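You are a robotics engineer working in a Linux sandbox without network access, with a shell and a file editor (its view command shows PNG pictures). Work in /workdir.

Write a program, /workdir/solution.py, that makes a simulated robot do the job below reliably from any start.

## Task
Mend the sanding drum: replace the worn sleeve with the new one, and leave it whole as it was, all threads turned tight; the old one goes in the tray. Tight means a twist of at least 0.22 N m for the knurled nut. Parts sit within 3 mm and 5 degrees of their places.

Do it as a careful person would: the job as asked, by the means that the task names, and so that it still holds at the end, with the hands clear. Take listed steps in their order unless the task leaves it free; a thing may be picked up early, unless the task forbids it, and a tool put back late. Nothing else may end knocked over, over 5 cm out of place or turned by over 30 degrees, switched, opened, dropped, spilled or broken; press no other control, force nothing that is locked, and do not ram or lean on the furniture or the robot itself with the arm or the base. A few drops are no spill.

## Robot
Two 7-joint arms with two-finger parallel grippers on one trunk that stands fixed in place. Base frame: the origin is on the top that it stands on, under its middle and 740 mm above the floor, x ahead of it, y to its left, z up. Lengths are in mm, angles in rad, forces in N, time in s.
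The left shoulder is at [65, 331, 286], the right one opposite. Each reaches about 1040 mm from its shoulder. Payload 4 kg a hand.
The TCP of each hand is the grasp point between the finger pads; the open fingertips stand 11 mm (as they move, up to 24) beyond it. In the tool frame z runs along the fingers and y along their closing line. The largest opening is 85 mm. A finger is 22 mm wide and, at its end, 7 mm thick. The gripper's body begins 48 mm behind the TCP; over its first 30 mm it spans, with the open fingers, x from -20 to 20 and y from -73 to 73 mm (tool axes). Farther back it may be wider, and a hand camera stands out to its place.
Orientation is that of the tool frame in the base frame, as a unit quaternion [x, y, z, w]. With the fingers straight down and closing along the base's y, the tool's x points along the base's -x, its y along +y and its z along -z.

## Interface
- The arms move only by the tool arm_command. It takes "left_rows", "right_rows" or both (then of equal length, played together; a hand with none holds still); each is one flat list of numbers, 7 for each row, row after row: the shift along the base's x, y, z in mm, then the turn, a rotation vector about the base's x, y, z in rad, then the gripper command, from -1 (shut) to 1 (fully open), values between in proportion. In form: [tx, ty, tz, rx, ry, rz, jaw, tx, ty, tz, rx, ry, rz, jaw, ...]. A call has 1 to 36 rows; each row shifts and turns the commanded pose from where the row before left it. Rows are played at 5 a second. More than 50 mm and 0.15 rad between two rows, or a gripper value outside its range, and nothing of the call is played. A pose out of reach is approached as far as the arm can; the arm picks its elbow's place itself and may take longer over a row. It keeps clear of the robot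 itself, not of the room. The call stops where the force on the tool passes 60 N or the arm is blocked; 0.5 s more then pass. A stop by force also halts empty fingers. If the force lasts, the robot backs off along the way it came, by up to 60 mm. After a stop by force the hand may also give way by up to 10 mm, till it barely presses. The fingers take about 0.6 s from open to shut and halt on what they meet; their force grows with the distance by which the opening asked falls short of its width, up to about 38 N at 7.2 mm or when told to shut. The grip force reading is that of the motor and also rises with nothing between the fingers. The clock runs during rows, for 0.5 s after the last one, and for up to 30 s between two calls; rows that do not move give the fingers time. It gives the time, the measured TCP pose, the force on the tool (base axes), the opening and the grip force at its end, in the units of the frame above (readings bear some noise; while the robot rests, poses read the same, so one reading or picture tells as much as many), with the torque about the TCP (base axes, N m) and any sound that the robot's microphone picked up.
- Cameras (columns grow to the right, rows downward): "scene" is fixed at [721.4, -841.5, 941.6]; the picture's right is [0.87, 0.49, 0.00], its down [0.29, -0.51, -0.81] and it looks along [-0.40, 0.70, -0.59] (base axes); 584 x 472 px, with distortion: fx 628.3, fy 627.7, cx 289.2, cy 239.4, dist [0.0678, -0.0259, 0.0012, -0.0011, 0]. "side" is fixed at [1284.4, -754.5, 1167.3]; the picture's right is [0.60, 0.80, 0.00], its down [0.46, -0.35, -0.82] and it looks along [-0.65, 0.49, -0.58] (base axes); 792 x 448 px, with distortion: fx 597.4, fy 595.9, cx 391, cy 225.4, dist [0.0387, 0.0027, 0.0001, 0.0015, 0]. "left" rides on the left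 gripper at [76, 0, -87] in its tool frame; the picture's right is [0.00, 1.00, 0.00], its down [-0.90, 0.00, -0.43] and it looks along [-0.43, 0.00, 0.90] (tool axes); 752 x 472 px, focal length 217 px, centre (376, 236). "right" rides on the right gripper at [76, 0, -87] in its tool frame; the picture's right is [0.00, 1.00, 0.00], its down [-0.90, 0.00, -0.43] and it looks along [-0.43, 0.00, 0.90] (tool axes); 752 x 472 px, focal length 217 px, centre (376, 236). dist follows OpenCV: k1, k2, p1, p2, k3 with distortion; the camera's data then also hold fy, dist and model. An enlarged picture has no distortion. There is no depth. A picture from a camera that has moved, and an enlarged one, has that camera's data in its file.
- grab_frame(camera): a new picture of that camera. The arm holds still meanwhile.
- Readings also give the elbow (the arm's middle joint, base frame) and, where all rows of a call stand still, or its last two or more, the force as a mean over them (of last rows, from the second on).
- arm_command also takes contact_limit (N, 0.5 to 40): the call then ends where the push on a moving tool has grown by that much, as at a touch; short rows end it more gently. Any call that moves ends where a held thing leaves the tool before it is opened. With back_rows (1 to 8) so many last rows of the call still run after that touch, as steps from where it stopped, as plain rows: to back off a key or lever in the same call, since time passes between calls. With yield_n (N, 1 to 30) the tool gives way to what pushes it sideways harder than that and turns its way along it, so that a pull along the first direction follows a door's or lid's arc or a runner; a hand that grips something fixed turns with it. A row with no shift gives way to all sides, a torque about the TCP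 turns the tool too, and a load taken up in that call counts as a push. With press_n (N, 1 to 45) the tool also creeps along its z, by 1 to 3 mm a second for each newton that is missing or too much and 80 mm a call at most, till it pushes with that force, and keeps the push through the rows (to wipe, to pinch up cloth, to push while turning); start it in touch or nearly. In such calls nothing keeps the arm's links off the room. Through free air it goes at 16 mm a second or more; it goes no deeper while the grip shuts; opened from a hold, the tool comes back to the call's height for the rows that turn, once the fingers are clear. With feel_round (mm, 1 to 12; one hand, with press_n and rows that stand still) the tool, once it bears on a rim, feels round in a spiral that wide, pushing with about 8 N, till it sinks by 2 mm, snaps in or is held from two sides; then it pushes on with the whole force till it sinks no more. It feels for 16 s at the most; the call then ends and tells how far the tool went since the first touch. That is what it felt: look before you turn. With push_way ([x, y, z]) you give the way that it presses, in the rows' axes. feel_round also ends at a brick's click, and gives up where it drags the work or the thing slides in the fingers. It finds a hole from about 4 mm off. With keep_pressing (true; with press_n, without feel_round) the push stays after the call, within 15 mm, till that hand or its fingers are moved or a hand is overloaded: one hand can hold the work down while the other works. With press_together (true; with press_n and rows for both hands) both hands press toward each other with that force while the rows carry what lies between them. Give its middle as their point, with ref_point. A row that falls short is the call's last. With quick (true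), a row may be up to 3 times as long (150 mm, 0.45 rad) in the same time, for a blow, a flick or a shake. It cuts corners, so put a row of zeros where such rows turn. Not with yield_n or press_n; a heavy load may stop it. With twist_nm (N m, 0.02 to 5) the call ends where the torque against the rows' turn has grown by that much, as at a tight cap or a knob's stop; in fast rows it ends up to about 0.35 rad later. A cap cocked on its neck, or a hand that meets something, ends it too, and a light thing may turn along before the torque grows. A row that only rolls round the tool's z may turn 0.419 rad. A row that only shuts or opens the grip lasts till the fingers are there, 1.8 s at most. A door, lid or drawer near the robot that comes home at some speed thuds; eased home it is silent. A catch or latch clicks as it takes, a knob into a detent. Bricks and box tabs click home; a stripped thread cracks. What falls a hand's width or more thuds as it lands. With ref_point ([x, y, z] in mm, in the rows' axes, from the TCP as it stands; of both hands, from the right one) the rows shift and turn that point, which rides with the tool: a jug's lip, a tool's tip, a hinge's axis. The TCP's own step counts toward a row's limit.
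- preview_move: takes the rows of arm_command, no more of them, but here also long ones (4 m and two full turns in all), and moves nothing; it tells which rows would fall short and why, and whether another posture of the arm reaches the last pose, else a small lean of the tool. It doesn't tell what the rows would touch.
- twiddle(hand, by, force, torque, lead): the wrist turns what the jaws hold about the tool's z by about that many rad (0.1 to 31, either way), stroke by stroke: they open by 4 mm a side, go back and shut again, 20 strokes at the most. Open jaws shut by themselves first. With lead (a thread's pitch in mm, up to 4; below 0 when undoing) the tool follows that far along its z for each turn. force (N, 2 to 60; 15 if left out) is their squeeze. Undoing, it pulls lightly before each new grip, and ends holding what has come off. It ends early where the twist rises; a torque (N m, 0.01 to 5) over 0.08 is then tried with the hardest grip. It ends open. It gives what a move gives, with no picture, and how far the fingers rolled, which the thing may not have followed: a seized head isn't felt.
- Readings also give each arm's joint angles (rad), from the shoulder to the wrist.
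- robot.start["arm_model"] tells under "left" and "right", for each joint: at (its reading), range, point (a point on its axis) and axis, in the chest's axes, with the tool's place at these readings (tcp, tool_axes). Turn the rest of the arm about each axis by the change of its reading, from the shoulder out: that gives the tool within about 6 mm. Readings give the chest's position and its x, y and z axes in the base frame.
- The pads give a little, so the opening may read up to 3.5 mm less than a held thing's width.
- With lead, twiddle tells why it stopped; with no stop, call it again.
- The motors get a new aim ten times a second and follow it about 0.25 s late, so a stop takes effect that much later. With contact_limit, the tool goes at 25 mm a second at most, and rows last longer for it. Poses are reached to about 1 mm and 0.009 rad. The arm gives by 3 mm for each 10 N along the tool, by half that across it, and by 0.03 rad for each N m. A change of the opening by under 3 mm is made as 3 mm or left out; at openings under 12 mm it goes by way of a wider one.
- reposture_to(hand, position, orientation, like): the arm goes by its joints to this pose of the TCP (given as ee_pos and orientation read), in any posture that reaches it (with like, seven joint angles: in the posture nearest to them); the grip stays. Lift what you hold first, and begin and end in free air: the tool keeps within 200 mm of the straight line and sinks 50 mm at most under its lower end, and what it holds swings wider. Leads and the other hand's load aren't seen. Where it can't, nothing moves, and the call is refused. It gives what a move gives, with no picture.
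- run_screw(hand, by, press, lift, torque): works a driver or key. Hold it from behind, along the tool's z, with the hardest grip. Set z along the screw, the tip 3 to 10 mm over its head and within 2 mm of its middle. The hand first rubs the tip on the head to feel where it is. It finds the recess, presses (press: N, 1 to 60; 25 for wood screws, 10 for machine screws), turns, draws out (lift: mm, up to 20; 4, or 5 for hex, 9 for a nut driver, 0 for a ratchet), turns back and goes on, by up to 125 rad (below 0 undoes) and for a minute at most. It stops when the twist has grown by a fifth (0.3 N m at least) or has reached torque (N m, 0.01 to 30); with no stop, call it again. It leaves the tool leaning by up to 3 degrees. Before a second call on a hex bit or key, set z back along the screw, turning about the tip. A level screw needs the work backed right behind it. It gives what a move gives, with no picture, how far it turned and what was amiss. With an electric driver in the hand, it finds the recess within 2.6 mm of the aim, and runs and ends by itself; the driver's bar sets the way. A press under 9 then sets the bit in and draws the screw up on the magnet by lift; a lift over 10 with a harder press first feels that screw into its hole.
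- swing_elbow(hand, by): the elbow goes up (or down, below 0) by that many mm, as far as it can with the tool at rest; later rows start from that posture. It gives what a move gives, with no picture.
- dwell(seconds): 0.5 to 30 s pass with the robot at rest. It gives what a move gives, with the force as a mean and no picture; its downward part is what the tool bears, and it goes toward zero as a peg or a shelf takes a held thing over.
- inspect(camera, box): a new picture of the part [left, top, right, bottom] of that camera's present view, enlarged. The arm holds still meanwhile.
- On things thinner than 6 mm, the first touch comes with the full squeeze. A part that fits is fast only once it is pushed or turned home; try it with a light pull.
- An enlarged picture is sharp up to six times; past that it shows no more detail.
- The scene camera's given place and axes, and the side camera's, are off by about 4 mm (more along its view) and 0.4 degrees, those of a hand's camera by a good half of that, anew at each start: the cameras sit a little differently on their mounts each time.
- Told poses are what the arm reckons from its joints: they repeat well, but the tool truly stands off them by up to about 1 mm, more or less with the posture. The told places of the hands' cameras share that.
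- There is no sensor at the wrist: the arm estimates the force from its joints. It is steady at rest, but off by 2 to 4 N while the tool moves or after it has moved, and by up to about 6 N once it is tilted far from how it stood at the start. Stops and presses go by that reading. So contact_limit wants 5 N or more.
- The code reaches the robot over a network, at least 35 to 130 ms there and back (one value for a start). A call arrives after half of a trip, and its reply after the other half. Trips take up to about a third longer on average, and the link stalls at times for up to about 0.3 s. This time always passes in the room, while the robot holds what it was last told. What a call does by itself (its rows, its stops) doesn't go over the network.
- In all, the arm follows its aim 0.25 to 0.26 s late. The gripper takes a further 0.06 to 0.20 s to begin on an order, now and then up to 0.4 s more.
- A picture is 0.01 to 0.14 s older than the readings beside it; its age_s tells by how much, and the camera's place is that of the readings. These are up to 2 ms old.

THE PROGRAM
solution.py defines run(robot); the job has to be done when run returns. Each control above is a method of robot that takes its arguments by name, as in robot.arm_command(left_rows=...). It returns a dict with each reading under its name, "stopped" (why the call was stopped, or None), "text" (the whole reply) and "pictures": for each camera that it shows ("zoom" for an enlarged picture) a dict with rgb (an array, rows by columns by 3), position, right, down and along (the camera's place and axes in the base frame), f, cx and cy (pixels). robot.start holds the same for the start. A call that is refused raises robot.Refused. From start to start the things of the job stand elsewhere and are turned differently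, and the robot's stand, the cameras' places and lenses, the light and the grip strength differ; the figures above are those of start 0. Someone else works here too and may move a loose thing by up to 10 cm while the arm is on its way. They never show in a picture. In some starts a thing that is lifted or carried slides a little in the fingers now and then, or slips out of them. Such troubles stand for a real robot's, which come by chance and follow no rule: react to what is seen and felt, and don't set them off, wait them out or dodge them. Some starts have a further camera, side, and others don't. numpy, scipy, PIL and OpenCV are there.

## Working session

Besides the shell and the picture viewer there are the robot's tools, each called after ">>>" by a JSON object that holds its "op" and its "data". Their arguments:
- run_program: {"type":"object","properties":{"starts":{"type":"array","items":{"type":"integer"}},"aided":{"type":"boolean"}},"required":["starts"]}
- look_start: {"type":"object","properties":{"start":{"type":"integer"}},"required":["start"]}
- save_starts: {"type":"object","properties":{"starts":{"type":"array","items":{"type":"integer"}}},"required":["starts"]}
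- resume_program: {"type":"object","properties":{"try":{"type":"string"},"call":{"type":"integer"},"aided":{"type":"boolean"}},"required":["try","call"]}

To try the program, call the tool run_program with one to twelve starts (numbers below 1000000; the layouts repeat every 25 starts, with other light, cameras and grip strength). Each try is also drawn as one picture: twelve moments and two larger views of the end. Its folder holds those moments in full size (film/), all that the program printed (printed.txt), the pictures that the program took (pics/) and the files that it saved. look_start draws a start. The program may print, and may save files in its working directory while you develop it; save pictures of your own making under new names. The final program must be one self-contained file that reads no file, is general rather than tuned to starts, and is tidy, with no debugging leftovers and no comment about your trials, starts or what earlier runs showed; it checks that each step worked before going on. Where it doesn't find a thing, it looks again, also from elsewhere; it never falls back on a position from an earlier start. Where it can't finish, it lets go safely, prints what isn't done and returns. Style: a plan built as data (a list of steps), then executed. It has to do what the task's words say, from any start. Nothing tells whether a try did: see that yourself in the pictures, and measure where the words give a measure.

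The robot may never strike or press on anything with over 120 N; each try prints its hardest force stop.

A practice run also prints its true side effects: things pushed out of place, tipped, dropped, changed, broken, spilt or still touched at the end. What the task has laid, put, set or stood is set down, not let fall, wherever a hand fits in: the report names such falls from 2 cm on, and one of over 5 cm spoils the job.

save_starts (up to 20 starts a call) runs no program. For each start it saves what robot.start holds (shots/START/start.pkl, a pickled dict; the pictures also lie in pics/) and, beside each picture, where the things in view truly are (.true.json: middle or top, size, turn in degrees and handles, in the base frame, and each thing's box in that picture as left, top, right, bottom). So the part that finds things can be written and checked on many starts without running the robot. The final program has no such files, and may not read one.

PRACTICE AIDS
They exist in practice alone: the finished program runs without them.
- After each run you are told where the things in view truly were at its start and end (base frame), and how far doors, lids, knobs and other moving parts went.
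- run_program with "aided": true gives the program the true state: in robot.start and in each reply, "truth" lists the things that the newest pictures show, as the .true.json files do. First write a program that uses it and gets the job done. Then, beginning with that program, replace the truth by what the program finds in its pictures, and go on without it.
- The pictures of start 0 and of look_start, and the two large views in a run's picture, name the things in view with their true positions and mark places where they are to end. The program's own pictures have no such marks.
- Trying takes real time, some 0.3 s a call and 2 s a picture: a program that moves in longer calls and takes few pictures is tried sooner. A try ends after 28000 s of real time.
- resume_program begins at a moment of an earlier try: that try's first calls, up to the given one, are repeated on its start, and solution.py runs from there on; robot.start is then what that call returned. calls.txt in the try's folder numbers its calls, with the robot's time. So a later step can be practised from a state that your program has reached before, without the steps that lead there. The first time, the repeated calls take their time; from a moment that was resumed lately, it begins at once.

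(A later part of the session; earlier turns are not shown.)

```bash
cd /workdir && ./build.sh && wc -l src/*.py && cat src/a_head.py src/b_see.py
```

```text
1403 solution.py
   92 src/a_head.py
  253 src/b_see.py
  224 src/c_move.py
   95 src/d_room.py
  657 src/e_job.py
   82 src/z_dev.py
 1403 total
"""Replace the worn sleeve of a sanding drum.

One hand does the work while the other arm stands upright out of its way.
Things are found by their colour in wide pictures and measured by fitting
their outline in enlarged ones.  Units are mm, rad and N, in the base frame.
"""
import contextlib
import itertools
import math
from collections import namedtuple

import cv2
import numpy as np
from scipy.optimize import minimize
from scipy.spatial.transform import Rotation

UP = np.array([0.0, 0.0, 1.0])

# A round part.  profile: (radius, height above its middle) of the rims that make its outline;
# seat: the height of its middle on the drum; grip: from its middle up to the TCP;
# opening and squeeze: the openings asked for to go round it and to hold it.  A sleeve is
# held lightly, since it would go oval in a hard grip and pinch the loose rubber core.
Part = namedtuple("Part", "name colour radius height profile seat grip opening squeeze")
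NUT = Part("nut", "brass", 18, 17, ((17.7, 7.6), (17.1, 8.5)), 153.5, 17.5, 50, 0)
NUT_BORE = NUT._replace(name="nut's bore", profile=((6.33, 8.5),))
RING = Part("ring", "blue", 29, 12, ((29, -6), (29, 5), (28, 6)), 139, 17, 74, 0)
WORN = Part("worn sleeve", "tan", 26, 74, ((25.6, -37), (25.6, 37)), 95, 29, 74, 48.5)
NEW = WORN._replace(name="new sleeve", colour="red")

FLANGE_TOP = 58.0
CORE_TOP = 133.0
STUD_TOP = 163.0
THREAD_START = 164.0  # the nut's middle where its thread first takes
PITCH = 1.75
STROKE = 2.0  # rad that the nut is turned between two grips
LEAD = PITCH * STROKE / math.tau
LIGHT_SQUEEZE = 32.5  # an opening at which the fingers slip on the nut before it is tight
TIGHT = 0.40  # N m: well over the 0.22 asked for, to cover the error of the arm's estimate

TRAY_SIZE = np.array([150.0, 130.0, 40.0])
TRAY_FLOOR = 4.0

# Bounds of hue (degrees) and saturation, once a camera's colour cast is taken out.
COLOURS = {
    "blue": ((208, 240), (0.45, 1.1)),
    "brass": ((30, 62), (0.33, 1.1)),
    "yellow": ((38, 58), (0.50, 1.1)),
    "red": ((-10, 19), (0.38, 1.1)),
    "tan": ((21, 42), (0.22, 0.74)),
    "bench": ((200, 228), (0.14, 0.40)),
}

Pose = namedtuple("Pose", "centre axis")  # of a thing, in the base frame or in the tool's
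Tool = namedtuple("Tool", "point frame")  # the TCP, and the tool's axes as columns


class Setback(Exception):
    """Something didn't work; a fresh look and another attempt may mend it."""


def unit(vector):
    return np.asarray(vector, float) / np.linalg.norm(vector)


def heading(angle):
    return np.array([math.cos(angle), math.sin(angle), 0.0])


def wrap(angle):
    return (angle + math.pi) % math.tau - math.pi


def turn(rotation_vector):
    return Rotation.from_rotvec(rotation_vector).as_matrix()


def angle_between(a, b):
    return math.acos(np.clip(unit(a) @ unit(b), -1, 1))


def align(a, b):
    """The least rotation that takes the direction a to b."""
    normal = np.cross(a, b)
    return turn(normal / max(np.linalg.norm(normal), 1e-9) * angle_between(a, b))


def flat_distance(a, b):
    return math.hypot(a[0] - b[0], a[1] - b[1])


def upright(place, z):
    return Pose(np.array([place[0], place[1], z], float), UP)


# ---------------------------------------------------------------- seeing

def colour_cast(rgb):
    """The tint that a camera gives to grey things."""
    hsv = cv2.cvtColor(rgb, cv2.COLOR_RGB2HSV)
    grey = rgb[(hsv[..., 1] < 55) & (hsv[..., 2] > 30)].astype(float)
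    if len(grey) < 500:
        return np.ones(3)
    return np.median(grey / grey.mean(1, keepdims=True), 0)


def likeness(rgb, colour):
    """From 0 to 1: how well each pixel has the named colour."""
    (hue_low, hue_high), (sat_low, sat_high) = COLOURS[colour]
    hue, sat, value = cv2.split(cv2.cvtColor(rgb, cv2.COLOR_RGB2HSV))
    hue = (hue + 60) % 360 - 60
    if colour == "brass":  # glare bleaches the metal
        glare = rgb[..., :2].min(-1) > 0.88
        hue, sat = np.where(glare, 45, hue), np.where(glare, 0.6, sat)
    margins = [(hue - hue_low) / 8, (hue_high - hue) / 8, (sat - sat_low) / 0.16,
               (sat_high - sat) / 0.16, (value - 0.08) / 0.06]
    return np.clip(np.min(margins, 0) + 0.5, 0, 1).astype(np.float32)


class View:
    """A picture together with its camera."""

    def __init__(self, picture, cast, shift=0.0):
        self.position = np.array(picture["position"], float) + shift
        self.axes = np.array([picture[key] for key in ("right", "down", "along")], float)
        self.focal = np.array([picture["f"], picture.get("fy", picture["f"])], float)
        self.middle = np.array([picture["cx"], picture["cy"]], float)
        self.dist = picture.get("dist")
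        self.rgb = cv2.GaussianBlur((picture["rgb"] / (255 * cast)).astype(np.float32), (0, 0), 0.7)
        self.size = np.array(self.rgb.shape[1::-1])
        self._patches = {}

    def _distort(self, xy):
        if self.dist is None:
            return xy
        k1, k2, p1, p2, k3 = self.dist
        x, y = xy[..., 0], xy[..., 1]
        r2 = np.minimum(x * x + y * y, 1.0)
        gain = 1 + r2 * (k1 + r2 * (k2 + r2 * k3))
        return np.stack([x * gain + 2 * p1 * x * y + p2 * (r2 + 2 * x * x),
                         y * gain + 2 * p2 * x * y + p1 * (r2 + 2 * y * y)], -1)

    def depth(self, points):
        return (points - self.position) @ self.axes[2]

    def project(self, points):
        local = (points - self.position) @ self.axes.T
        return self.middle + self.focal * self._distort(local[..., :2] / np.maximum(local[..., 2:], 1))

    def shows(self, points):
        pixels = self.project(points)
        return (self.depth(points) > 20) & np.all((pixels > 1) & (pixels < self.size - 2), -1)

    def on_plane(self, pixel, z):
        """Where the ray through a pixel meets the level z, or None."""
        seen = (np.asarray(pixel) - self.middle) / self.focal
        ray = np.append(2 * seen - self._distort(seen), 1) @ self.axes
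        if ray[2] > -0.1 or self.position[2] < z + 20:
            return None
        return self.position + ray * (z - self.position[2]) / ray[2]

    def sample(self, pixels):
        return cv2.remap(self.rgb, pixels.astype(np.float32), None, cv2.INTER_LINEAR,
                         borderMode=cv2.BORDER_REPLICATE)

    def patches(self, colour):
        """The convex outlines of all patches of a colour."""
        if colour not in self._patches:
            mask = likeness(self.rgb, colour) > 0.5
            found = outlines(mask)
            if colour == "red":  # from above, a sleeve is mostly its brown inside
                found += outlines(mask | (likeness(self.rgb, "tan") > 0.3), mask)
            self._patches[colour] = found
        return self._patches[colour]


def outlines(mask, seed=None):
    """Convex outlines of the regions of a mask; with seed, of those that hold enough of it."""
    mask = cv2.morphologyEx(mask.astype(np.uint8), cv2.MORPH_CLOSE, np.ones((3, 3), np.uint8))
    count, labels, stats, _ = cv2.connectedComponentsWithStats(mask)
    found = []
    for label in sorted(range(1, count), key=lambda k: -stats[k, 4])[:40]:
        x, y, w, h, area = stats[label]
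        region = labels[y:y + h, x:x + w] == label
        if area < 15 or min(w, h) < 4:
            continue
        if seed is None or seed[y:y + h, x:x + w][region].mean() > 0.12:
            found.append(hull(np.argwhere(region)[:, ::-1] + (x, y)))
    return [shape for shape in found if cv2.contourArea(shape) > 10]


def hull(pixels):
    return cv2.convexHull(np.asarray(pixels, np.float32))[:, 0]


def centroid(shape):
    moments = cv2.moments(shape)
    return np.array([moments["m10"], moments["m01"]]) / max(moments["m00"], 1e-6)


def rims(part, pose, count=16):
    """Points on the rims of a round part."""
    across = unit(np.cross(pose.axis, [1, 0, 0] if abs(pose.axis[0]) < 0.7 else [0, 1, 0]))
    angles = np.linspace(0, math.tau, count, endpoint=False)
    circle = np.outer(np.cos(angles), across) + np.outer(np.sin(angles), np.cross(pose.axis, across))
    return np.vstack([pose.centre + r * circle + h * pose.axis for r, h in part.profile])


def tray_corners(pose):
    """The tray's eight corners; its pose's axis is its long side."""
    frame = np.array([pose.axis, np.cross(UP, pose.axis), UP])
    signs = np.array([(a, b, c) for c in (-1, 1) for a, b in ((-1, -1), (1, -1), (1, 1), (-1, 1))])
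    return pose.centre + (signs * TRAY_SIZE / 2) @ frame


def overlap(view, colour, points):
    """From 0 to 1: how well the outline of these points matches a patch of the colour."""
    if view.shows(points).mean() < 0.5 or view.depth(points).min() < 20:
        return 0.0
    shape = hull(view.project(points))
    area, best = cv2.contourArea(shape), 0.0
    for patch in view.patches(colour):
        patch_area = cv2.contourArea(patch)
        if 0.2 * area < patch_area < 5 * area:
            common = min(cv2.intersectConvexConvex(shape, patch)[0], area, patch_area)
            best = max(best, common / (area + patch_area - common))
    return best


def vacated(view, colour, points):
    """Whether the bare bench shows where a thing with this outline should be."""
    middle = points.mean(0)
    inside = np.vstack([middle + share * (points - middle) for share in (0.4, 0.8)])
    bare = view.shows(inside) & (likeness(view.sample(view.project(inside)[None]), "bench")[0] > 0.5)
    return bare.mean() > 0.2 and overlap(view, colour, points) < 0.72


def guesses(view, colour, points_of, z, axes):
    """For each patch of the colour, the pose at height z that would look most like it."""
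    for patch in view.patches(colour):
        middle = view.on_plane(centroid(patch), z)
        if middle is None or flat_distance(middle, (0, 0)) > 1000:
            continue
        options = []
        for axis in axes:
            points = points_of(Pose(middle, axis))
            drawn = view.on_plane(centroid(hull(view.project(points))), z)
            if drawn is not None:
                pose = Pose(2 * middle - drawn, axis)
                options.append((overlap(view, colour, points_of(pose)), pose))
        if options:
            score, pose = max(options, key=lambda option: option[0])
            if score > 0.4:
                yield pose


def spot(views, features, z, axes=(UP,), accept=None):
    """The pose at height z that the views agree on best, and how well (0 to 1).

    features are pairs of a colour and a function from a pose to the points of that colour.
    The score is that of the second best view, which a drawing of the thing can't satisfy.
    """
    def scores(pose):
        shapes = [(colour, points_of(pose)) for colour, points_of in features]
        return sorted((np.mean([overlap(view, *shape) for shape in shapes]) for view in views),
                      reverse=True)

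    def moved(pose, x):
        return Pose(pose.centre + [x[0], x[1], 0], turn(UP * x[2] / 50) @ pose.axis)

    poses = [pose for view in views for pose in guesses(view, *features[0], z, axes)
             if accept is None or accept(pose)]
    if not poses:
        return None, 0.0
    best = max(poses, key=lambda pose: np.sum(np.square(scores(pose)[:3])) + scores(pose)[:2][-1])
    fit = minimize(lambda x: -np.sum(np.square(scores(moved(best, x)))), np.zeros(3),
                   method="Nelder-Mead",
                   options={"initial_simplex": np.vstack([np.zeros(3), 4 * np.eye(3)]), "maxfev": 60})
    best = moved(best, fit.x)
    return best, scores(best)[:2][-1]


def silhouette(view, part, pose, count=96):
    """Points spread along a part's outline as the view has it, and the outward normals there."""
    points = rims(part, pose, 72)
    pixels = view.project(points)
    order = cv2.convexHull(pixels.astype(np.float32), returnPoints=False)[:, 0]
    order = np.append(order, order[0])
    way = np.append(0, np.cumsum(np.linalg.norm(np.diff(pixels[order], axis=0), axis=1)))
    stops = np.linspace(0, way[-1], count, endpoint=False)
    points = np.column_stack([np.interp(stops, way, points[order, k]) for k in range(3)])
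    pixels = view.project(points)
    tangents = np.roll(pixels, -1, 0) - np.roll(pixels, 1, 0)
    normals = tangents[:, ::-1] * [1, -1] / np.linalg.norm(tangents, axis=1, keepdims=True)
    outward = np.sign(np.sum(normals * (pixels - pixels.mean(0))))
    return points, normals * (-outward if part is NUT_BORE else outward)


def edge_gaps(view, colour, pixels, normals, reach):
    """How far along each normal the colour ends (pixels), and whether it does."""
    steps = np.arange(-int(reach) - 4, int(reach) + 5)
    strip = view.sample(pixels[:, None] + steps[:, None] * normals[:, None])
    like = likeness(strip, colour)
    if colour == "brass":  # only the bright top counts; the side mirrors what is around
        like *= strip[..., 0]
        like /= max(np.median(like.max(1)), 0.1)
    inside = (like[:, :-8] + like[:, 1:-7] + like[:, 2:-6]) / 3
    outside = (like[:, 6:-2] + like[:, 7:-1] + like[:, 8:]) / 3
    drop = np.clip(inside - outside, 0, 1)
    contrast = np.linalg.norm(strip[:, 5:-3] - strip[:, 3:-5], axis=2)
    strength = drop * np.sqrt(contrast)
    rows, best = np.arange(len(pixels)), np.clip(strength.argmax(1), 1, strength.shape[1] - 2)
    before, peak, after = (strength[rows, best + k] for k in (-1, 0, 1))
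    between = np.clip((after - before) / np.maximum(2 * (2 * peak - before - after), 1e-6), -0.5, 0.5)
    return steps[4:-4][best] + between, drop[rows, best] > 0.25


def fit_outline(view, part, pose, slack, tilt_slack=0.0, reach=8.0):
    """Shift and tilt a part till its outline lies on the picture's edges.

    slack is how far the pose may be off along x, y and z.  Gives the pose, and the share
    of the outline that was found.
    """
    start, change = pose, np.zeros(6)
    stiffness = np.diag(1 / np.square(np.maximum([*slack, *[tilt_slack] * 3], 1e-5)))
    share = 0.0
    for span in (reach, reach, reach * 0.7, reach / 2, reach / 3, 1.5, 1.0, 0.8):
        if view.depth(rims(part, pose)).min() < 20:
            return start, 0.0
        points, normals = silhouette(view, part, pose)
        pixels = view.project(points)
        scale = view.focal[0] / view.depth(points)
        gaps, found = edge_gaps(view, part.colour, pixels, normals, max(3, span * scale.mean()))
        gaps, found = gaps / scale, found & view.shows(points)
        share = np.mean(found & (np.abs(gaps) < 0.6))
        pulls = np.column_stack([np.sum((view.project(points + 0.01 * e) - pixels) * normals, 1)
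                                 for e in np.eye(3)]) / (0.01 * scale[:, None])
        slopes = np.hstack([pulls, np.cross(points - pose.centre, pulls)])
        step = np.zeros(6)
        for _ in range(5):
            weights = found / (1 + np.square((gaps - slopes @ step) / (span / 3))) ** 2
            weighted = slopes.T * weights / max(0.5, span / 3) ** 2
            step = np.linalg.solve(weighted @ slopes + stiffness, weighted @ gaps - stiffness @ change)
        change += step
        pose = Pose(start.centre + change[:3], turn(change[3:]) @ start.axis)
    return pose, share
```

```bash
cd /workdir && cat src/c_move.py src/d_room.py
```

```text
# ---------------------------------------------------------------- moving

UPPER_ARM, FOREARM, WRIST_TO_TCP = 420.8, 314.4, 309.5
FINGERS_DOWN = np.diag([1.0, -1.0, -1.0])

Posture = namedtuple("Posture", "joints elbow wrist")


def looking_down(point, yaw):
    """The fingers straight down, the hand's camera on the side that yaw points to."""
    return Tool(np.array(point, float), turn(UP * yaw) @ FINGERS_DOWN)


def shifted(tool, shift):
    return Tool(tool.point + shift, tool.frame)


def at_height(tool, z):
    return shifted(tool, UP * (z - tool.point[2]))


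def yaw_of(tool):
    return math.atan2(tool.frame[0, 1], -tool.frame[1, 1])


def way_between(start, goal):
    """The shift and the turn from one tool pose to another, as six numbers."""
    return np.append(goal.point - start.point, Rotation.from_matrix(goal.frame @ start.frame.T).as_rotvec())


def route_between(start, goal, swing, height, bulge):
    """Tool poses across from above start to above goal, five to each leg of the way.

    The hand rolls by swing, keeps at least this height and bulges sideways from the straight line.
    """
    first, last = (at_height(tool, max(tool.point[2], height)).point for tool in (start, goal))
    way = last - first
    sideways = np.cross(UP, way) / max(np.linalg.norm(way), 100)
    leans = [turn(-UP * yaw_of(tool)) @ tool.frame for tool in (start, goal)]
    lean_change = Rotation.from_matrix(leans[1] @ leans[0].T).as_rotvec()
    legs = math.ceil(max(np.linalg.norm(way) / 150, abs(swing) / 1.6, 2 if bulge else 1))
    return [Tool(first + t * way + math.sin(math.pi * t) * bulge * sideways,
                 turn(UP * (yaw_of(start) + t * swing)) @ turn(t * lean_change) @ leans[0])
            for t in np.linspace(0, 1, 5 * legs + 1)]


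def detours(start, goal):
    """The choices of swing, height and bulge for a route, each after its cost, the cheapest first."""
    low, high = sorted((start.point[2], goal.point[2]))
    heights = [*np.linspace(low, high, 2 + int((high - low) / 50)), *(high + np.array([30, 70, 120, 190]))]
    short = wrap(yaw_of(goal) - yaw_of(start))
    choices = itertools.product((short, short - math.copysign(math.tau, short)), heights,
                                (0, 50, -50, 110, -110))
    return sorted((abs(swing) + (height - low) / 100 + (max(0, height - high) + abs(bulge)) / 30,
                   swing, height, bulge) for swing, height, bulge in choices)


def planned_hold(part, lean=0.0):
    """A part's pose in the tool frame when the wrist leans this far toward the camera."""
    axis = (turn([0, lean, 0]) @ FINGERS_DOWN).T @ UP
    return Pose(-part.grip * axis, axis)


def held_pose(tool, hold):
    return Pose(tool.point + tool.frame @ hold.centre, tool.frame @ hold.axis)


def hold_of(tool, pose):
    return Pose((pose.centre - tool.point) @ tool.frame, pose.axis @ tool.frame)


def tool_for(hold, pose, yaw):
    """The tool pose that has a part so held at this pose, turned by yaw about the part's axis."""
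    frame = align(UP, pose.axis) @ turn(UP * yaw) @ align(FINGERS_DOWN @ hold.axis, UP) @ FINGERS_DOWN
    return Tool(pose.centre - frame @ hold.centre, frame)


class Hand:
    """One arm with its gripper and its camera."""

    def __init__(self, robot, name, readings):
        self.robot, self.name, self.readings = robot, name, readings
        self.sign = 1 if name == "right" else -1
        base = robot.start["arm_model"][name]["point"][0]
        self.shoulder = np.array([base[0], base[1], 0.0]) + robot.start["chest position"]
        self.aim = self.tool  # the commanded pose, from which the next rows start
        self.opening = 85.0
        picture = robot.start["pictures"][name]
        mount = {key: picture[key] @ self.aim.frame for key in ("right", "down", "along")}
        mount["position"] = (picture["position"] - self.aim.point) @ self.aim.frame
        self.cast = colour_cast(picture["rgb"])
        self.camera = View({**picture, **mount}, self.cast)  # in the tool frame
        self.camera_shift = np.zeros(3)

    def read(self, what):
        return np.array(self.readings[f"{self.name}_{what}"], float)

    @property
    def tool(self):
        return Tool(self.read("ee_pos"), Rotation.from_quat(self.read("orientation")).as_matrix())

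    def call(self, control, **arguments):
        try:
            reply = getattr(self.robot, control)(**arguments)
        except self.robot.Refused as refusal:
            raise Setback(f"{control} was refused: {refusal}") from refusal
        self.readings.update(reply)
        return reply

    def posture(self, tool):
        """The posture with the elbow on top that reaches a tool pose, or None."""
        wrist = tool.point - WRIST_TO_TCP * tool.frame[:, 2]
        span = wrist - self.shoulder
        length = np.linalg.norm(span)
        if not 256 < length < 722 or math.hypot(*span[:2]) < 120:
            return None
        swing = math.atan2(span[1], span[0])
        bend = math.acos((length ** 2 - UPPER_ARM ** 2 - FOREARM ** 2) / (2 * UPPER_ARM * FOREARM))
        tip = math.acos(span[2] / length) - math.atan2(FOREARM * math.sin(bend),
                                                       UPPER_ARM + FOREARM * math.cos(bend))
        local = (turn(UP * swing) @ turn([0, tip + bend, 0])).T @ tool.frame
        twist, nod = math.atan2(local[1, 2], local[0, 2]), math.acos(np.clip(local[2, 2], -1, 1))
        roll = wrap(math.pi - math.atan2(local[2, 1], -local[2, 0]))
        if abs(swing) > 2.9 or abs(twist) > 1.6 or not 0.15 < nod < 1.95 or abs(roll) > 2.9:
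            return None
        joints = [self.sign * swing, tip, 0.0, bend, -self.sign * twist, nod, self.sign * roll]
        elbow = self.shoulder + UPPER_ARM * (math.sin(tip) * heading(swing) + math.cos(tip) * UP)
        return Posture(joints, elbow, wrist)

    def play(self, steps, opening=None, **options):
        """Set the opening, then play rows of a shift and a turn.  Gives whether a touch ended them."""
        if opening is not None:
            self.opening, steps = opening, [np.zeros(6), *steps]
        rows = [float(value) for step in steps for value in (*step, self.opening / 42.5 - 1)]
        stopped = self.call("arm_command", **{f"{self.name}_rows": rows}, **options)["stopped"]
        for step in steps:
            self.aim = Tool(self.aim.point + step[:3], turn(step[3:]) @ self.aim.frame)
        if stopped or "press_n" in options:
            self.aim = self.tool
        if stopped and ("left the tool" in stopped or not options):
            raise Setback(f"the {self.name} arm stopped: {stopped}")
        return bool(stopped)

    def set_opening(self, opening):
        if opening != self.opening:
            self.play([], opening)

    def glide(self, goal, step=25.0, **options):
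        """Go to a tool pose in a straight line."""
        way = way_between(self.aim, goal)
        count = math.ceil(max(np.linalg.norm(way[:3]) / step, np.linalg.norm(way[3:]) / 0.14, 0.1))
        count = min(count, 35)
        stopped = self.play([way / count] * count, **options)
        if not stopped and np.linalg.norm(self.tool.point - goal.point) > 8:
            self.aim = self.tool
            raise Setback(f"the {self.name} arm fell short of its aim")
        return stopped

    def feel_to(self, z, limit=7.0, step=4.0):
        """Go straight up or down to a height, unless something resists first.  Gives whether it did."""
        start = self.aim
        stopped = self.glide(at_height(start, z), step, contact_limit=limit)
        if stopped:
            self.aim = at_height(start, self.tool.point[2])
        return stopped

    def rise_to(self, z, step=30.0):
        if self.aim.point[2] < z - 2:
            self.glide(at_height(self.aim, z), step)

    def swivel(self, goal, opening):
        """Set the opening, then roll about the vertical to a tool pose that is otherwise close by."""
        angle = wrap(yaw_of(goal) - yaw_of(self.aim))
        count = math.ceil(abs(angle) / 0.401)
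        rolled = Tool(self.aim.point, turn(UP * angle) @ self.aim.frame)
        rolls = [np.append(np.zeros(3), UP * angle / count) for _ in range(count)]
        self.play([*rolls, way_between(rolled, goal)], opening)

    def twiddle(self, torque):
        """Turn clockwise by a stroke.  Gives whether the twist rose to the torque."""
        reply = self.call("twiddle", hand=self.name, by=STROKE, force=20, torque=torque, lead=PITCH)
        self.aim, self.opening = self.tool, float(self.read("width"))
        return "rose to the torque" in reply["text"]

    def repose(self, goal, joints):
        """Go to a tool pose by the joints, into the posture nearest to the given one."""
        reply = self.call("reposture_to", hand=self.name, position=goal.point.tolist(),
                          orientation=Rotation.from_matrix(goal.frame).as_quat().tolist(),
                          like=[float(angle) for angle in joints])
        self.aim = self.tool if reply["stopped"] else goal
        if reply["stopped"]:
            raise Setback(f"the {self.name} arm stopped: {reply['stopped']}")

    def stand_by(self, work):
        """Stand the arm upright, leaning away from the work."""
        swing = math.atan2(work[1] - self.shoulder[1], work[0] - self.shoulder[0])
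        joints = [self.sign * swing, -0.3, 0.0, 0.4, 0.0, 1.6, self.read("joint angles")[6]]
        model = self.robot.start["arm_model"][self.name]
        frame, shift = np.eye(3), np.zeros(3)
        for at, point, axis, angle in zip(model["at"], model["point"], model["axis"], joints):
            joint = turn(unit(axis) * (angle - at))
            shift = shift + frame @ (point - joint @ point)
            frame = frame @ joint
        point = frame @ model["tcp"] + shift + self.robot.start["chest position"]
        self.repose(Tool(point, frame @ np.array(model["tool_axes"]).T), joints)

    def view(self, picture):
        return View(picture, self.cast, self.tool.frame @ self.camera_shift)

    def look(self):
        return self.view(self.call("grab_frame", camera=self.name)["pictures"][self.name])

    def look_closely(self, part, pose, border=16):
        """An enlarged view of a part's place."""
        points = rims(part, hold_of(self.tool, pose))
        pixels = self.camera.project(points)
        margin = border * self.camera.focal[0] / max(self.camera.depth(points).mean(), 50)
        box = np.clip([pixels.min(0) - margin, pixels.max(0) + margin], 0, self.camera.size)
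        if np.min(box[1] - box[0]) < 10:
            raise Setback(f"the {part.name} is out of sight")
        reply = self.call("inspect", camera=self.name, box=[int(v) for v in box.ravel()])
        return self.view(reply["pictures"]["zoom"])


# ---------------------------------------------------------------- the room to move in

# The robot's own mast, as capsules: two ends and a radius.
MAST = [((0, 0, 0), (0, 0, 25), 52), ((-100, 15, 88), (55, 15, 88), 19),
        ((-100, -15, 88), (55, -15, 88), 19), ((0, 0, 100), (-155, 0, 735), 19)]

CELL = 10.0
GRID_CORNER = np.array([-500.0, -900.0])
GRID = np.stack(np.meshgrid(np.arange(135) * CELL + GRID_CORNER[0],
                            np.arange(181) * CELL + GRID_CORNER[1], [0.0], indexing="ij"), -1)[:, :, 0]


def hand_spheres(opening):
    """The gripper, its cameras and the wrist as spheres in the tool frame: x, y, z, radius."""
    half = opening / 2
    finger = [(0, half + 4, 8, 11), (0, half + 8, -12, 14), (0, half + 12, -35, 17),
              (0, half + 8, -58, 22), (50, 24, -155, 28)]
    middle = [(0, 0, -72, 25), (82, 0, -92, 25), (50, 0, -105, 16), (-32, 0, -125, 32)]
    middle += [(0, 0, z, 46) for z in (-115, -160, -210, -260, -310)]
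    return np.array(middle + finger + [(x, -y, z, r) for x, y, z, r in finger], float)


def capsule_gaps(spheres, capsules):
    """For each sphere, the gap to the nearest capsule."""
    starts, ends, radii = (np.array(column, float) for column in zip(*capsules))
    spans = ends - starts
    offsets = spheres[:, None, :3] - starts
    along = np.clip(np.sum(offsets * spans, -1) / np.maximum(np.sum(spans * spans, -1), 1e-9), 0, 1)
    gaps = np.linalg.norm(offsets - along[..., None] * spans, axis=-1) - radii
    return gaps.min(1) - spheres[:, 3]


def distance_from(mask):
    """For each cell of the grid, how far the nearest cell of the mask is."""
    return cv2.distanceTransform((~mask).astype(np.uint8), cv2.DIST_L2, 5) * CELL


def at_cells(layer, points):
    cells = np.round((np.asarray(points)[..., :2] - GRID_CORNER) / CELL).astype(int)
    cells = np.clip(cells, 0, np.array(layer.shape) - 1)
    return layer[cells[..., 0], cells[..., 1]]


class Bench:
    """Where the bench top is bare, and where something unknown stands on it or beyond it."""

    def __init__(self, views, drum, known):
        """known: capsules of the things whose places are known."""
        from_drum = np.linalg.norm(GRID[..., :2] - drum[:2], axis=-1)
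        votes = np.zeros(GRID.shape[:2])
        for view in views:
            shown = view.shows(GRID)
            rgb = cv2.medianBlur(view.sample(view.project(GRID)), 3) + 0.01
            tone = np.log(rgb[..., [2, 1]] / rgb[..., :1])
            light = np.log(rgb.sum(-1))
            near = shown & (from_drum > 80) & (from_drum < 220) & (tone[..., 0] > 0.15)
            if near.sum() > 30:
                own_tone, own_light = np.median(tone[near], 0), np.median(light[near])
                votes += (shown & (np.linalg.norm(tone - own_tone, axis=-1) < 0.45 * np.linalg.norm(own_tone))
                          & (np.abs(light - own_light + 0.15) < 0.65))
        bare = cv2.morphologyEx((votes >= 2).astype(np.uint8), cv2.MORPH_OPEN, np.ones((3, 3), np.uint8))
        count, labels = cv2.connectedComponents(bare)
        bare = np.isin(labels, [k for k in range(1, count) if np.sum((labels == k) & (from_drum < 200)) > 30])
        if bare.sum() < 100:
            raise Setback("the bench top was not recognised")
        top = np.zeros(bare.shape, np.uint8)
        cv2.fillConvexPoly(top, cv2.convexHull(np.argwhere(bare)[:, ::-1].astype(np.int32)), 1)
        feet = np.column_stack([GRID.reshape(-1, 3) + 20 * UP, np.zeros(bare.size)])
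        explained = capsule_gaps(feet, known).reshape(bare.shape) < 45
        unknown = ((top > 0) & (votes < 1) & ~explained).astype(np.uint8)
        unknown = cv2.morphologyEx(unknown, cv2.MORPH_OPEN, np.ones((7, 7), np.uint8)) > 0
        self.top = top > 0
        self.bare_around = distance_from(~bare)
        self.to_edge = distance_from(~self.top)
        self.to_unknown = distance_from(unknown) - distance_from(~unknown)
        self.to_walls = 90 + self.to_edge - distance_from(self.top)

    def is_open(self, point):
        """Whether a point is over the bench, and not within some unknown thing."""
        return at_cells(self.to_unknown, point) > -15 and at_cells(self.to_walls, point) > 30

    def gaps(self, spheres):
        """For each sphere, the gap to unknown things, which are taken to be steep and 280 mm high."""
        beside = at_cells(self.to_unknown, spheres) + 0.15 * spheres[:, 2]
        gaps = np.minimum(np.maximum(beside, spheres[:, 2] - 280), at_cells(self.to_walls, spheres))
        return gaps - spheres[:, 3]


def crowding(gap):
    """The cost of passing something with this gap; the shapes are drawn a little too large."""
    if gap < -13:
        return math.inf
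    return (max(0.0, 35 - gap) / 12) ** 2 + 2 * max(0.0, 6 - gap)
```

```bash
cd /workdir && sed -n 1,420p src/e_job.py
```

```text
# ---------------------------------------------------------------- the job

HOVER = 45.0  # how far above its goal the hand stops to look
CRUISE = 205.0  # the height at which the empty hand passes over the drum
ATTEMPTS = 8
LEVEL_AXES = [heading(angle) for angle in np.arange(12) * math.pi / 12]
DRUM_FEATURES = [("blue", lambda pose: rims(RING, pose)),
                 ("brass", lambda pose: rims(NUT, upright(pose.centre, NUT.seat)))]

# Where the hand goes to look over the bench: x, y away from its own side, z and yaw.
LOOKOUTS = [(170, -60, 360, 0.0), (190, 110, 360, 0.0), (230, 230, 360, 0.0),
            (330, 60, 380, 0.0), (150, 60, 400, 1.6), (280, -150, 380, -0.6)]

# A part in the fingers.  hold: its pose in the tool frame; bias: what the camera makes of
# the squeeze and of the pads' mirror images, as a false change of that pose.
Load = namedtuple("Load", "part hold bias")
MOST_BIAS = np.array([[2.5], [0.05]])


def features_of(part):
    return [(part.colour, lambda pose: rims(part, pose))]


def sight_tray(views):
    pose, score = spot(views, [("yellow", tray_corners)], TRAY_SIZE[2] / 2, LEVEL_AXES)
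    return pose if score > 0.6 else None


class Job:
    """What is known about the things on the bench, and the steps that the plan is made of."""

    def __init__(self, robot):
        self.robot = robot
        readings = dict(robot.start)
        self.hands = [Hand(robot, name, readings) for name in ("left", "right")]
        self.hand = self.worker = None
        self.drum = self.tray = self.bench = None
        self.drum_yaw = 0.0
        self.poses = {}
        self.load = None

    # ---- room and ways

    def other_hand(self):
        return self.hands[self.hand is self.hands[0]]

    def on_drum(self, pose):
        return flat_distance(pose.centre, self.drum) < 25

    def threaded(self, pose):
        """Whether a nut at this pose is on its thread, and not lying loose on the stud."""
        return (flat_distance(pose.centre, self.drum) < 2.5 and pose.centre[2] < THREAD_START + 2.5
                and pose.axis[2] > 0.99)

    def obstacles(self, skip=None, with_drum=True):
        other = self.other_hand()
        capsules = MAST + [(other.shoulder, other.read("elbow"), 58)]
        for hand in self.hands:
            capsules += [(hand.shoulder * [1, 1, 0], hand.shoulder, 48), (hand.shoulder, hand.shoulder, 72)]
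        if self.drum is not None and with_drum:
            capsules += [(self.drum, self.drum + CORE_TOP * UP, 30), (self.drum - 10 * UP, self.drum - 10 * UP, 74)]
        if self.tray is not None:
            rim = tray_corners(self.tray)[4:] - 10 * UP
            capsules += [(a, b, 10) for a, b in zip(rim, np.roll(rim, 1, 0))]
        for part, pose in self.poses.items():
            if part is not skip and not self.on_drum(pose):
                half = pose.axis * max(0, part.height - part.radius) / 2
                capsules.append((pose.centre - half, pose.centre + half, part.radius))
        return capsules

    def gap(self, tool, opening, obstacles, load=None):
        """The least gap that the arm leaves at a tool pose; -inf where it can't take that pose."""
        posture = self.hand.posture(tool)
        if posture is None:
            return -math.inf
        spheres = hand_spheres(opening)
        body = spheres[:, 2] < -50
        spheres[:, :3] = tool.point + spheres[:, :3] @ tool.frame.T
        above_bench = np.min(spheres[body, 2] - spheres[body, 3])
        more = [(*point, 48) for point in np.linspace(posture.elbow, posture.wrist, 6)]
        if load:
            part, pose = load.part, held_pose(tool, load.hold)
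            foot = pose.centre - pose.axis * part.height / 2
            more += [(*point, 0) for point in (foot, *rims(part, pose, 8))]
        spheres = np.vstack([spheres, more])
        gap = min(above_bench, capsule_gaps(spheres, obstacles).min())
        return gap if self.bench is None else min(gap, max(self.bench.gaps(spheres).min(), -12))

    def travel(self, goal):
        """Go up, across and down to a tool pose, by the shortest way that has room."""
        hand, start, obstacles = self.hand, self.hand.aim, self.obstacles()
        if np.abs(way_between(start, goal)).max() < 1e-3:
            return
        least, best = math.inf, None
        for cost, *choice in detours(start, goal):
            if cost >= least:
                break
            route = route_between(start, goal, *choice)
            if route[0].point[2] > start.point[2] + 2 and hand.posture(route[0]) is None:
                continue
            cost += crowding(min(self.gap(tool, hand.read("width"), obstacles, self.load) for tool in route[1:]))
            if cost < least:
                least, best = cost, route
        if best is None:
            raise Setback("no free way was found")
        hand.rise_to(best[0].point[2])
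        for tool in best[5::5]:
            hand.repose(tool, hand.posture(tool).joints)
        if best[-1].point[2] > goal.point[2] + 2:
            hand.glide(goal, 30)

    def rise_clear(self, part, pose):
        """How far a part has to rise from a pose to be carried off."""
        if self.on_drum(pose):
            return max(16, STUD_TOP + 16 + part.height / 2 - pose.centre[2])
        return HOVER + 15 * self.over_tray(pose.centre)

    def best_approach(self, part, hold, pose, yaw):
        """The cost and the tool pose of the roomiest way to hold a part at a pose, near a yaw."""
        on_drum = self.on_drum(pose)
        obstacles = self.obstacles(part, with_drum=not on_drum)
        best = (math.inf, None)
        for angle in math.atan2(pose.axis[1], pose.axis[0]) + np.arange(24) * math.tau / 24:
            tool = tool_for(hold, pose, angle)
            if abs(tool.frame[2, 1]) > 0.1 or tool.frame[2, 2] > -0.6:
                continue
            top = max(tool.point[2] + max(HOVER, self.rise_clear(part, pose)), CRUISE)
            cost = crowding(min(self.gap(at_height(tool, z), part.opening, obstacles)
                                for z in np.linspace(tool.point[2], top, 4)))
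            cost += 0.5 * abs(wrap(yaw_of(tool) - yaw)) + 0.8 * on_drum * abs(wrap(yaw_of(tool) - self.drum_yaw))
            if cost < best[0]:
                best = (cost, tool)
        return best

    def plan_grip(self, part, target):
        """The hold and the tool pose of the best grip for taking a part to a target, or two Nones."""
        pose = self.poses[part]
        leans = [0, 0.2, -0.2, 0.35, -0.35] + [0.5, -0.5, math.pi / 4] * (part.height > 30)
        ends = [pose, Pose(pose.centre, -pose.axis)] if pose.axis[2] < 0.5 else [pose]
        least, best = math.inf, (None, None)
        for lean, end in itertools.product(leans, ends):
            hold, cost = planned_hold(part, lean), abs(lean) * (8 if part.height > 30 else 30)
            if cost < least:
                taking, tool = self.best_approach(part, hold, end, yaw_of(self.hand.aim))
                if tool is not None:
                    cost += taking + self.best_approach(part, hold, target, yaw_of(tool))[0]
                    if cost < least:
                        least, best = cost, (hold, tool)
        return best

    def free_place(self, part):
        """A bare place near the drum and well in from the bench's edge, with room for the fingers."""
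        places = GRID[::2, ::2].reshape(-1, 3)
        to_edge = at_cells(self.bench.to_edge, places)
        spheres = np.column_stack([places + 20 * UP, np.zeros(len(places))])
        room = np.min([at_cells(self.bench.bare_around, places), to_edge - 15,
                       capsule_gaps(spheres, self.obstacles(part))], 0)
        cost = (np.linalg.norm(places - self.drum, axis=1) / 25 + np.square(np.clip(70 - room, 0, None) / 18)
                + np.square(np.clip(130 - to_edge, 0, None) / 40))
        cost[(room < part.radius + 12) | self.over_tray(places)] = math.inf
        least, best = math.inf, None
        for k in np.argsort(cost)[:120]:
            if cost[k] >= least:
                break
            pose = upright(places[k], part.height / 2)
            total = cost[k] + self.best_approach(part, planned_hold(part), pose, self.drum_yaw)[0]
            if total < least:
                least, best = total, pose
        if best is None:
            raise Setback(f"there is no free place for the {part.name}")
        return best

    def over_tray(self, points, margin=0.0):
        sides = np.array([self.tray.axis, np.cross(UP, self.tray.axis)])
        return np.all(np.abs((points - self.tray.centre) @ sides.T) < TRAY_SIZE[:2] / 2 - margin, -1)

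    def use(self, hand, work):
        """Make this the hand that moves, and stand the other arm out of its way."""
        if hand is self.hand:
            return
        if self.hand is not None:
            self.travel(self.lookouts()[0])
        self.hand = hand
        self.other_hand().stand_by(work)
        hand.rise_to(400)
        goal = self.lookouts()[0]
        hand.repose(goal, hand.posture(goal).joints)

    # ---- looking

    def lookouts(self, near=None):
        sign = self.hand.sign
        tools = [looking_down((x, sign * y, z), sign * yaw) for x, y, z, yaw in LOOKOUTS]
        return tools if near is None else sorted(tools, key=lambda tool: flat_distance(tool.point, near))

    def look_from(self, lookouts):
        """Take a view from each lookout that can be reached."""
        for lookout in lookouts:
            try:
                self.travel(lookout)
            except Setback:
                continue
            yield self.hand.look()

    def fixed_views(self):
        pictures = [self.hand.call("grab_frame", camera=name)["pictures"][name]
                    for name in ("scene", "side") if name in self.robot.start["pictures"]]
        return [View(picture, colour_cast(picture["rgb"])) for picture in pictures]

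    def search(self, name, sighting):
        """Look from more and more places, first from where the hand is, till sighting gives a pose."""
        here, views = self.hand.aim, []
        near = [looking_down(at_height(here, 300).point, yaw_of(here) + side) for side in (0, 1.1, -1.1)]
        for view in self.look_from(near + self.lookouts(here.point)):
            views += [view, *self.fixed_views()] if len(views) == 3 else [view]
            if len(views) > 1 and (pose := sighting(views)):
                return pose
        raise Setback(f"the {name} was not found")

    def sight(self, part, views):
        """A pose of rest on which the views agree and which a close look bears out, or None."""
        others = [pose for pose in self.poses.values() if not self.on_drum(pose)]

        def on_bench(pose):
            return (self.bench.is_open(pose.centre) and flat_distance(pose.centre, self.drum) > 35
                    and all(flat_distance(pose.centre, other.centre) > 25 for other in others))

        on_top = (CORE_TOP if part.height > 30 else STUD_TOP) + part.height / 2
        ways = [(part.height / 2, [UP], on_bench), (part.radius, LEVEL_AXES, on_bench)]
        ways += [(z, [UP], self.on_drum) for z in np.linspace(part.seat, on_top, 3)]
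        found = sorted((spot(views, features_of(part), *way) for way in ways), key=lambda found: -found[1])
        for pose, score in found[:2]:
            if score > max(0.55, found[0][1] - 0.1):
                floor = TRAY_FLOOR * self.over_tray(pose.centre) * UP
                with contextlib.suppress(Setback):
                    return self.measure(part, Pose(pose.centre + floor, pose.axis),
                                        (8, 8, 12 if self.on_drum(pose) else 0.3))
        return None

    def whereabouts(self, part):
        """A part's pose; one that has gone missing is looked for."""
        if part not in self.poses:
            pose = self.search(part.name, lambda views: self.sight(part, views))
            if self.on_drum(pose):
                self.travel(looking_down(self.drum + max(CRUISE, pose.centre[2] + 80) * UP, self.drum_yaw))
                pose = self.measure(part, pose, (3, 3, 8))
            self.poses[part] = pose
        return self.poses[part]

    def follow_changes(self, view):
        """Find those loose things again whose places a view shows to be empty."""
        before = {"tray": self.tray, **{part.name: pose for part, pose in self.poses.items()}}
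        after = {}
        if vacated(view, "yellow", tray_corners(self.tray)):
            after["tray"] = self.tray = self.search("tray", sight_tray)
        for part, pose in list(self.poses.items()):
            if not self.on_drum(pose) and vacated(view, part.colour, rims(part, pose)):
                del self.poses[part]
                after[part.name] = self.whereabouts(part)
        for name, pose in after.items():
            if flat_distance(pose.centre, before[name].centre) > 10:
                raise Setback(f"the {name} has moved")

    def measure(self, part, pose, slack=(8, 8, 0.3)):
        """A part's exact pose, from an enlarged picture of where it should be; it may be askew."""
        view = self.hand.look_closely(part, pose)
        found, share = fit_outline(view, part, pose, slack)
        if share < 0.85 or pose.axis[2] < 0.999:
            askew, more = fit_outline(view, part, pose, (8, 8, 10), 0.3)
            if more > share + 0.15 * (pose.axis[2] > 0.999):
                found, share = askew, more
        if share < 0.55:
            raise Setback(f"the {part.name} is not where it was expected")
        return found

    def locate(self, part, pose, *slack):
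        """Measure a part and note its pose; if it isn't there, it counts as missing."""
        self.poses.pop(part, None)
        self.poses[part] = self.measure(part, pose, *slack)
        return self.poses[part]

    def see_hold(self, part, hold, slips=((0, 0),)):
        """How the camera sees a part in the fingers: its middle and its axis as two rows, or None.

        slips are the guesses, in turn, of how far it has slid and tipped.
        """
        tool = self.hand.tool
        view = self.hand.look_closely(part, held_pose(tool, hold), 20)
        best, pose = 0.5, None
        for slide, tip in slips:
            guess = held_pose(tool, Pose(hold.centre + slide * UP, turn([0, tip, 0]) @ hold.axis))
            found, share = fit_outline(view, part, guess, (5, 5, 5), 0.1)
            if share > best:
                best, pose = share + 0.1, found
            if share > 0.75:
                break
        if pose and part is NUT:
            pose = fit_outline(view, NUT_BORE, pose, (2, 2, 2), 0.05, 1.5)[0]
        return pose and np.array(hold_of(tool, pose))

    def measure_hold(self):
        """See whether the load has slid in the fingers by more than the camera's own error."""
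        part, hold, bias = self.load
        seen = self.see_hold(part, hold, [(slide, tip) for tip in (0, 0.3, -0.3) for slide in (0, 9, 18)])
        if seen is None:
            raise Setback(f"the {part.name} is not seen in the fingers")
        centre, axis = seen - bias
        if np.linalg.norm(centre - hold.centre) > 0.6 + part.height / 60 or angle_between(axis, hold.axis) > 0.045:
            self.load = Load(part, Pose(centre, unit(axis)), bias)

    # ---- handling

    def holds(self, part):
        return abs(self.hand.read("width") - 2 * part.radius + 1) < 4.5

    def check_grip(self, part):
        if not self.holds(part):
            raise Setback(f"the {part.name} is not in the fingers")

    def come_down_to(self, goal):
        """Go to a tool pose over the bench, with a look at what is there before going down."""
        above = at_height(goal, max(goal.point[2], CRUISE))
        self.travel(above)
        self.follow_changes(self.hand.look())
        self.travel(above)
        self.hand.glide(goal, 30)

    def pick_up(self, part, target):
        hand, planned = self.hand, self.poses[part]
        hold, tool = self.plan_grip(part, target)
        if hold is None:
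            self.fetch(part)
            raise Setback(f"the {part.name} was out of reach")
        hand.set_opening(part.opening)
        if self.on_drum(planned):
            self.travel(at_height(tool, max(tool.point[2] + HOVER, CRUISE)))
        else:
            self.come_down_to(shifted(tool, self.rise_clear(part, planned) * UP))
        planned = held_pose(tool, hold)
        pose = self.locate(part, planned)
        tool = Tool(pose.centre, align(planned.axis, pose.axis) @ tool.frame)
        tool = shifted(tool, -tool.frame @ hold.centre)
        hand.glide(at_height(tool, hand.aim.point[2]))
        del self.poses[part]
        if hand.feel_to(tool.point[2], 9, 5):
            raise Setback(f"the fingers met something on the way to the {part.name}")
        hand.set_opening(part.squeeze)
        self.check_grip(part)
        self.lift(part, pose)

    def lift(self, part, pose):
        """Note how a part that has just been gripped at a pose is held, and raise it."""
        hand, in_plane = self.hand, np.array([1, 0, 1])
        centre, axis = np.array(hold_of(hand.tool, pose)) * in_plane  # the pads centre it
        hold = Pose(centre, unit(axis))
        seen = self.see_hold(part, hold)
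        bias = 0.0 if seen is None else np.clip((seen - np.array(hold)) * in_plane, -MOST_BIAS, MOST_BIAS)
        self.load = Load(part, hold, bias)
        hand.rise_to(hand.aim.point[2] + self.rise_clear(part, pose), 12)
        self.check_grip(part)

    def fetch(self, part):
        """Have the other hand bring a part to where the working hand can take it."""
        if self.hand is self.worker and not self.on_drum(self.poses[part]):
            place = self.free_place(part)
            self.use(self.other_hand(), self.poses[part].centre)
            self.pick_up(part, place)
            self.set_down(place)

    def bring_over(self, target):
        """Carry the load to above a target.  Gives the tool pose that puts it there."""
        part, hand = self.load.part, self.hand
        _, tool = self.best_approach(part, self.load.hold, target, yaw_of(hand.aim))
        if tool is None:
            raise Setback(f"the place for the {part.name} can't be reached")
        hover = shifted(tool, self.rise_clear(part, target) * UP)
        if self.on_drum(target):
            self.travel(hover)
        else:
            self.come_down_to(hover)
        self.check_grip(part)
        self.measure_hold()
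        tool = tool_for(self.load.hold, target, yaw_of(tool))
        hand.glide(at_height(tool, hand.aim.point[2]))
        return tool

    def let_go(self, pose):
        part, hand = self.load.part, self.hand
        hand.set_opening(part.opening)
        self.load = None
        hand.rise_to(max(hand.aim.point[2] + HOVER, CRUISE * self.on_drum(pose)), 20)
        self.locate(part, pose, (1, 1, 8) if self.on_drum(pose) else (8, 8, 0.3))

    def set_down(self, target):
        hand, tool = self.hand, self.bring_over(target)
        if not hand.feel_to(tool.point[2] - 8) or hand.tool.point[2] > tool.point[2] + 6:
            raise Setback(f"the {self.load.part.name} didn't come to rest where it should")
        self.let_go(target)

    def slide_on(self, target):
        """Put the load over the stud, or over the core, and down to its target."""
        hand, tool = self.hand, self.bring_over(target)
        for felt in range(3):
            if felt:
                hand.play([np.zeros(6)] * 5, press_n=10, feel_round=3, push_way=[0, 0, -1])
            hand.feel_to(tool.point[2] - 4)
            if hand.tool.point[2] < tool.point[2] + 2.5:
                self.let_go(target)
                return
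        raise Setback(f"the {self.load.part.name} didn't go on")

    def deliver(self, part, arrived, target, put):
        """Bring a part to where it has to go, from wherever it is now."""
        if self.load is None:
            pose = self.whereabouts(part)
            if arrived(pose):
                return
            if part is NUT and self.threaded(pose):
```

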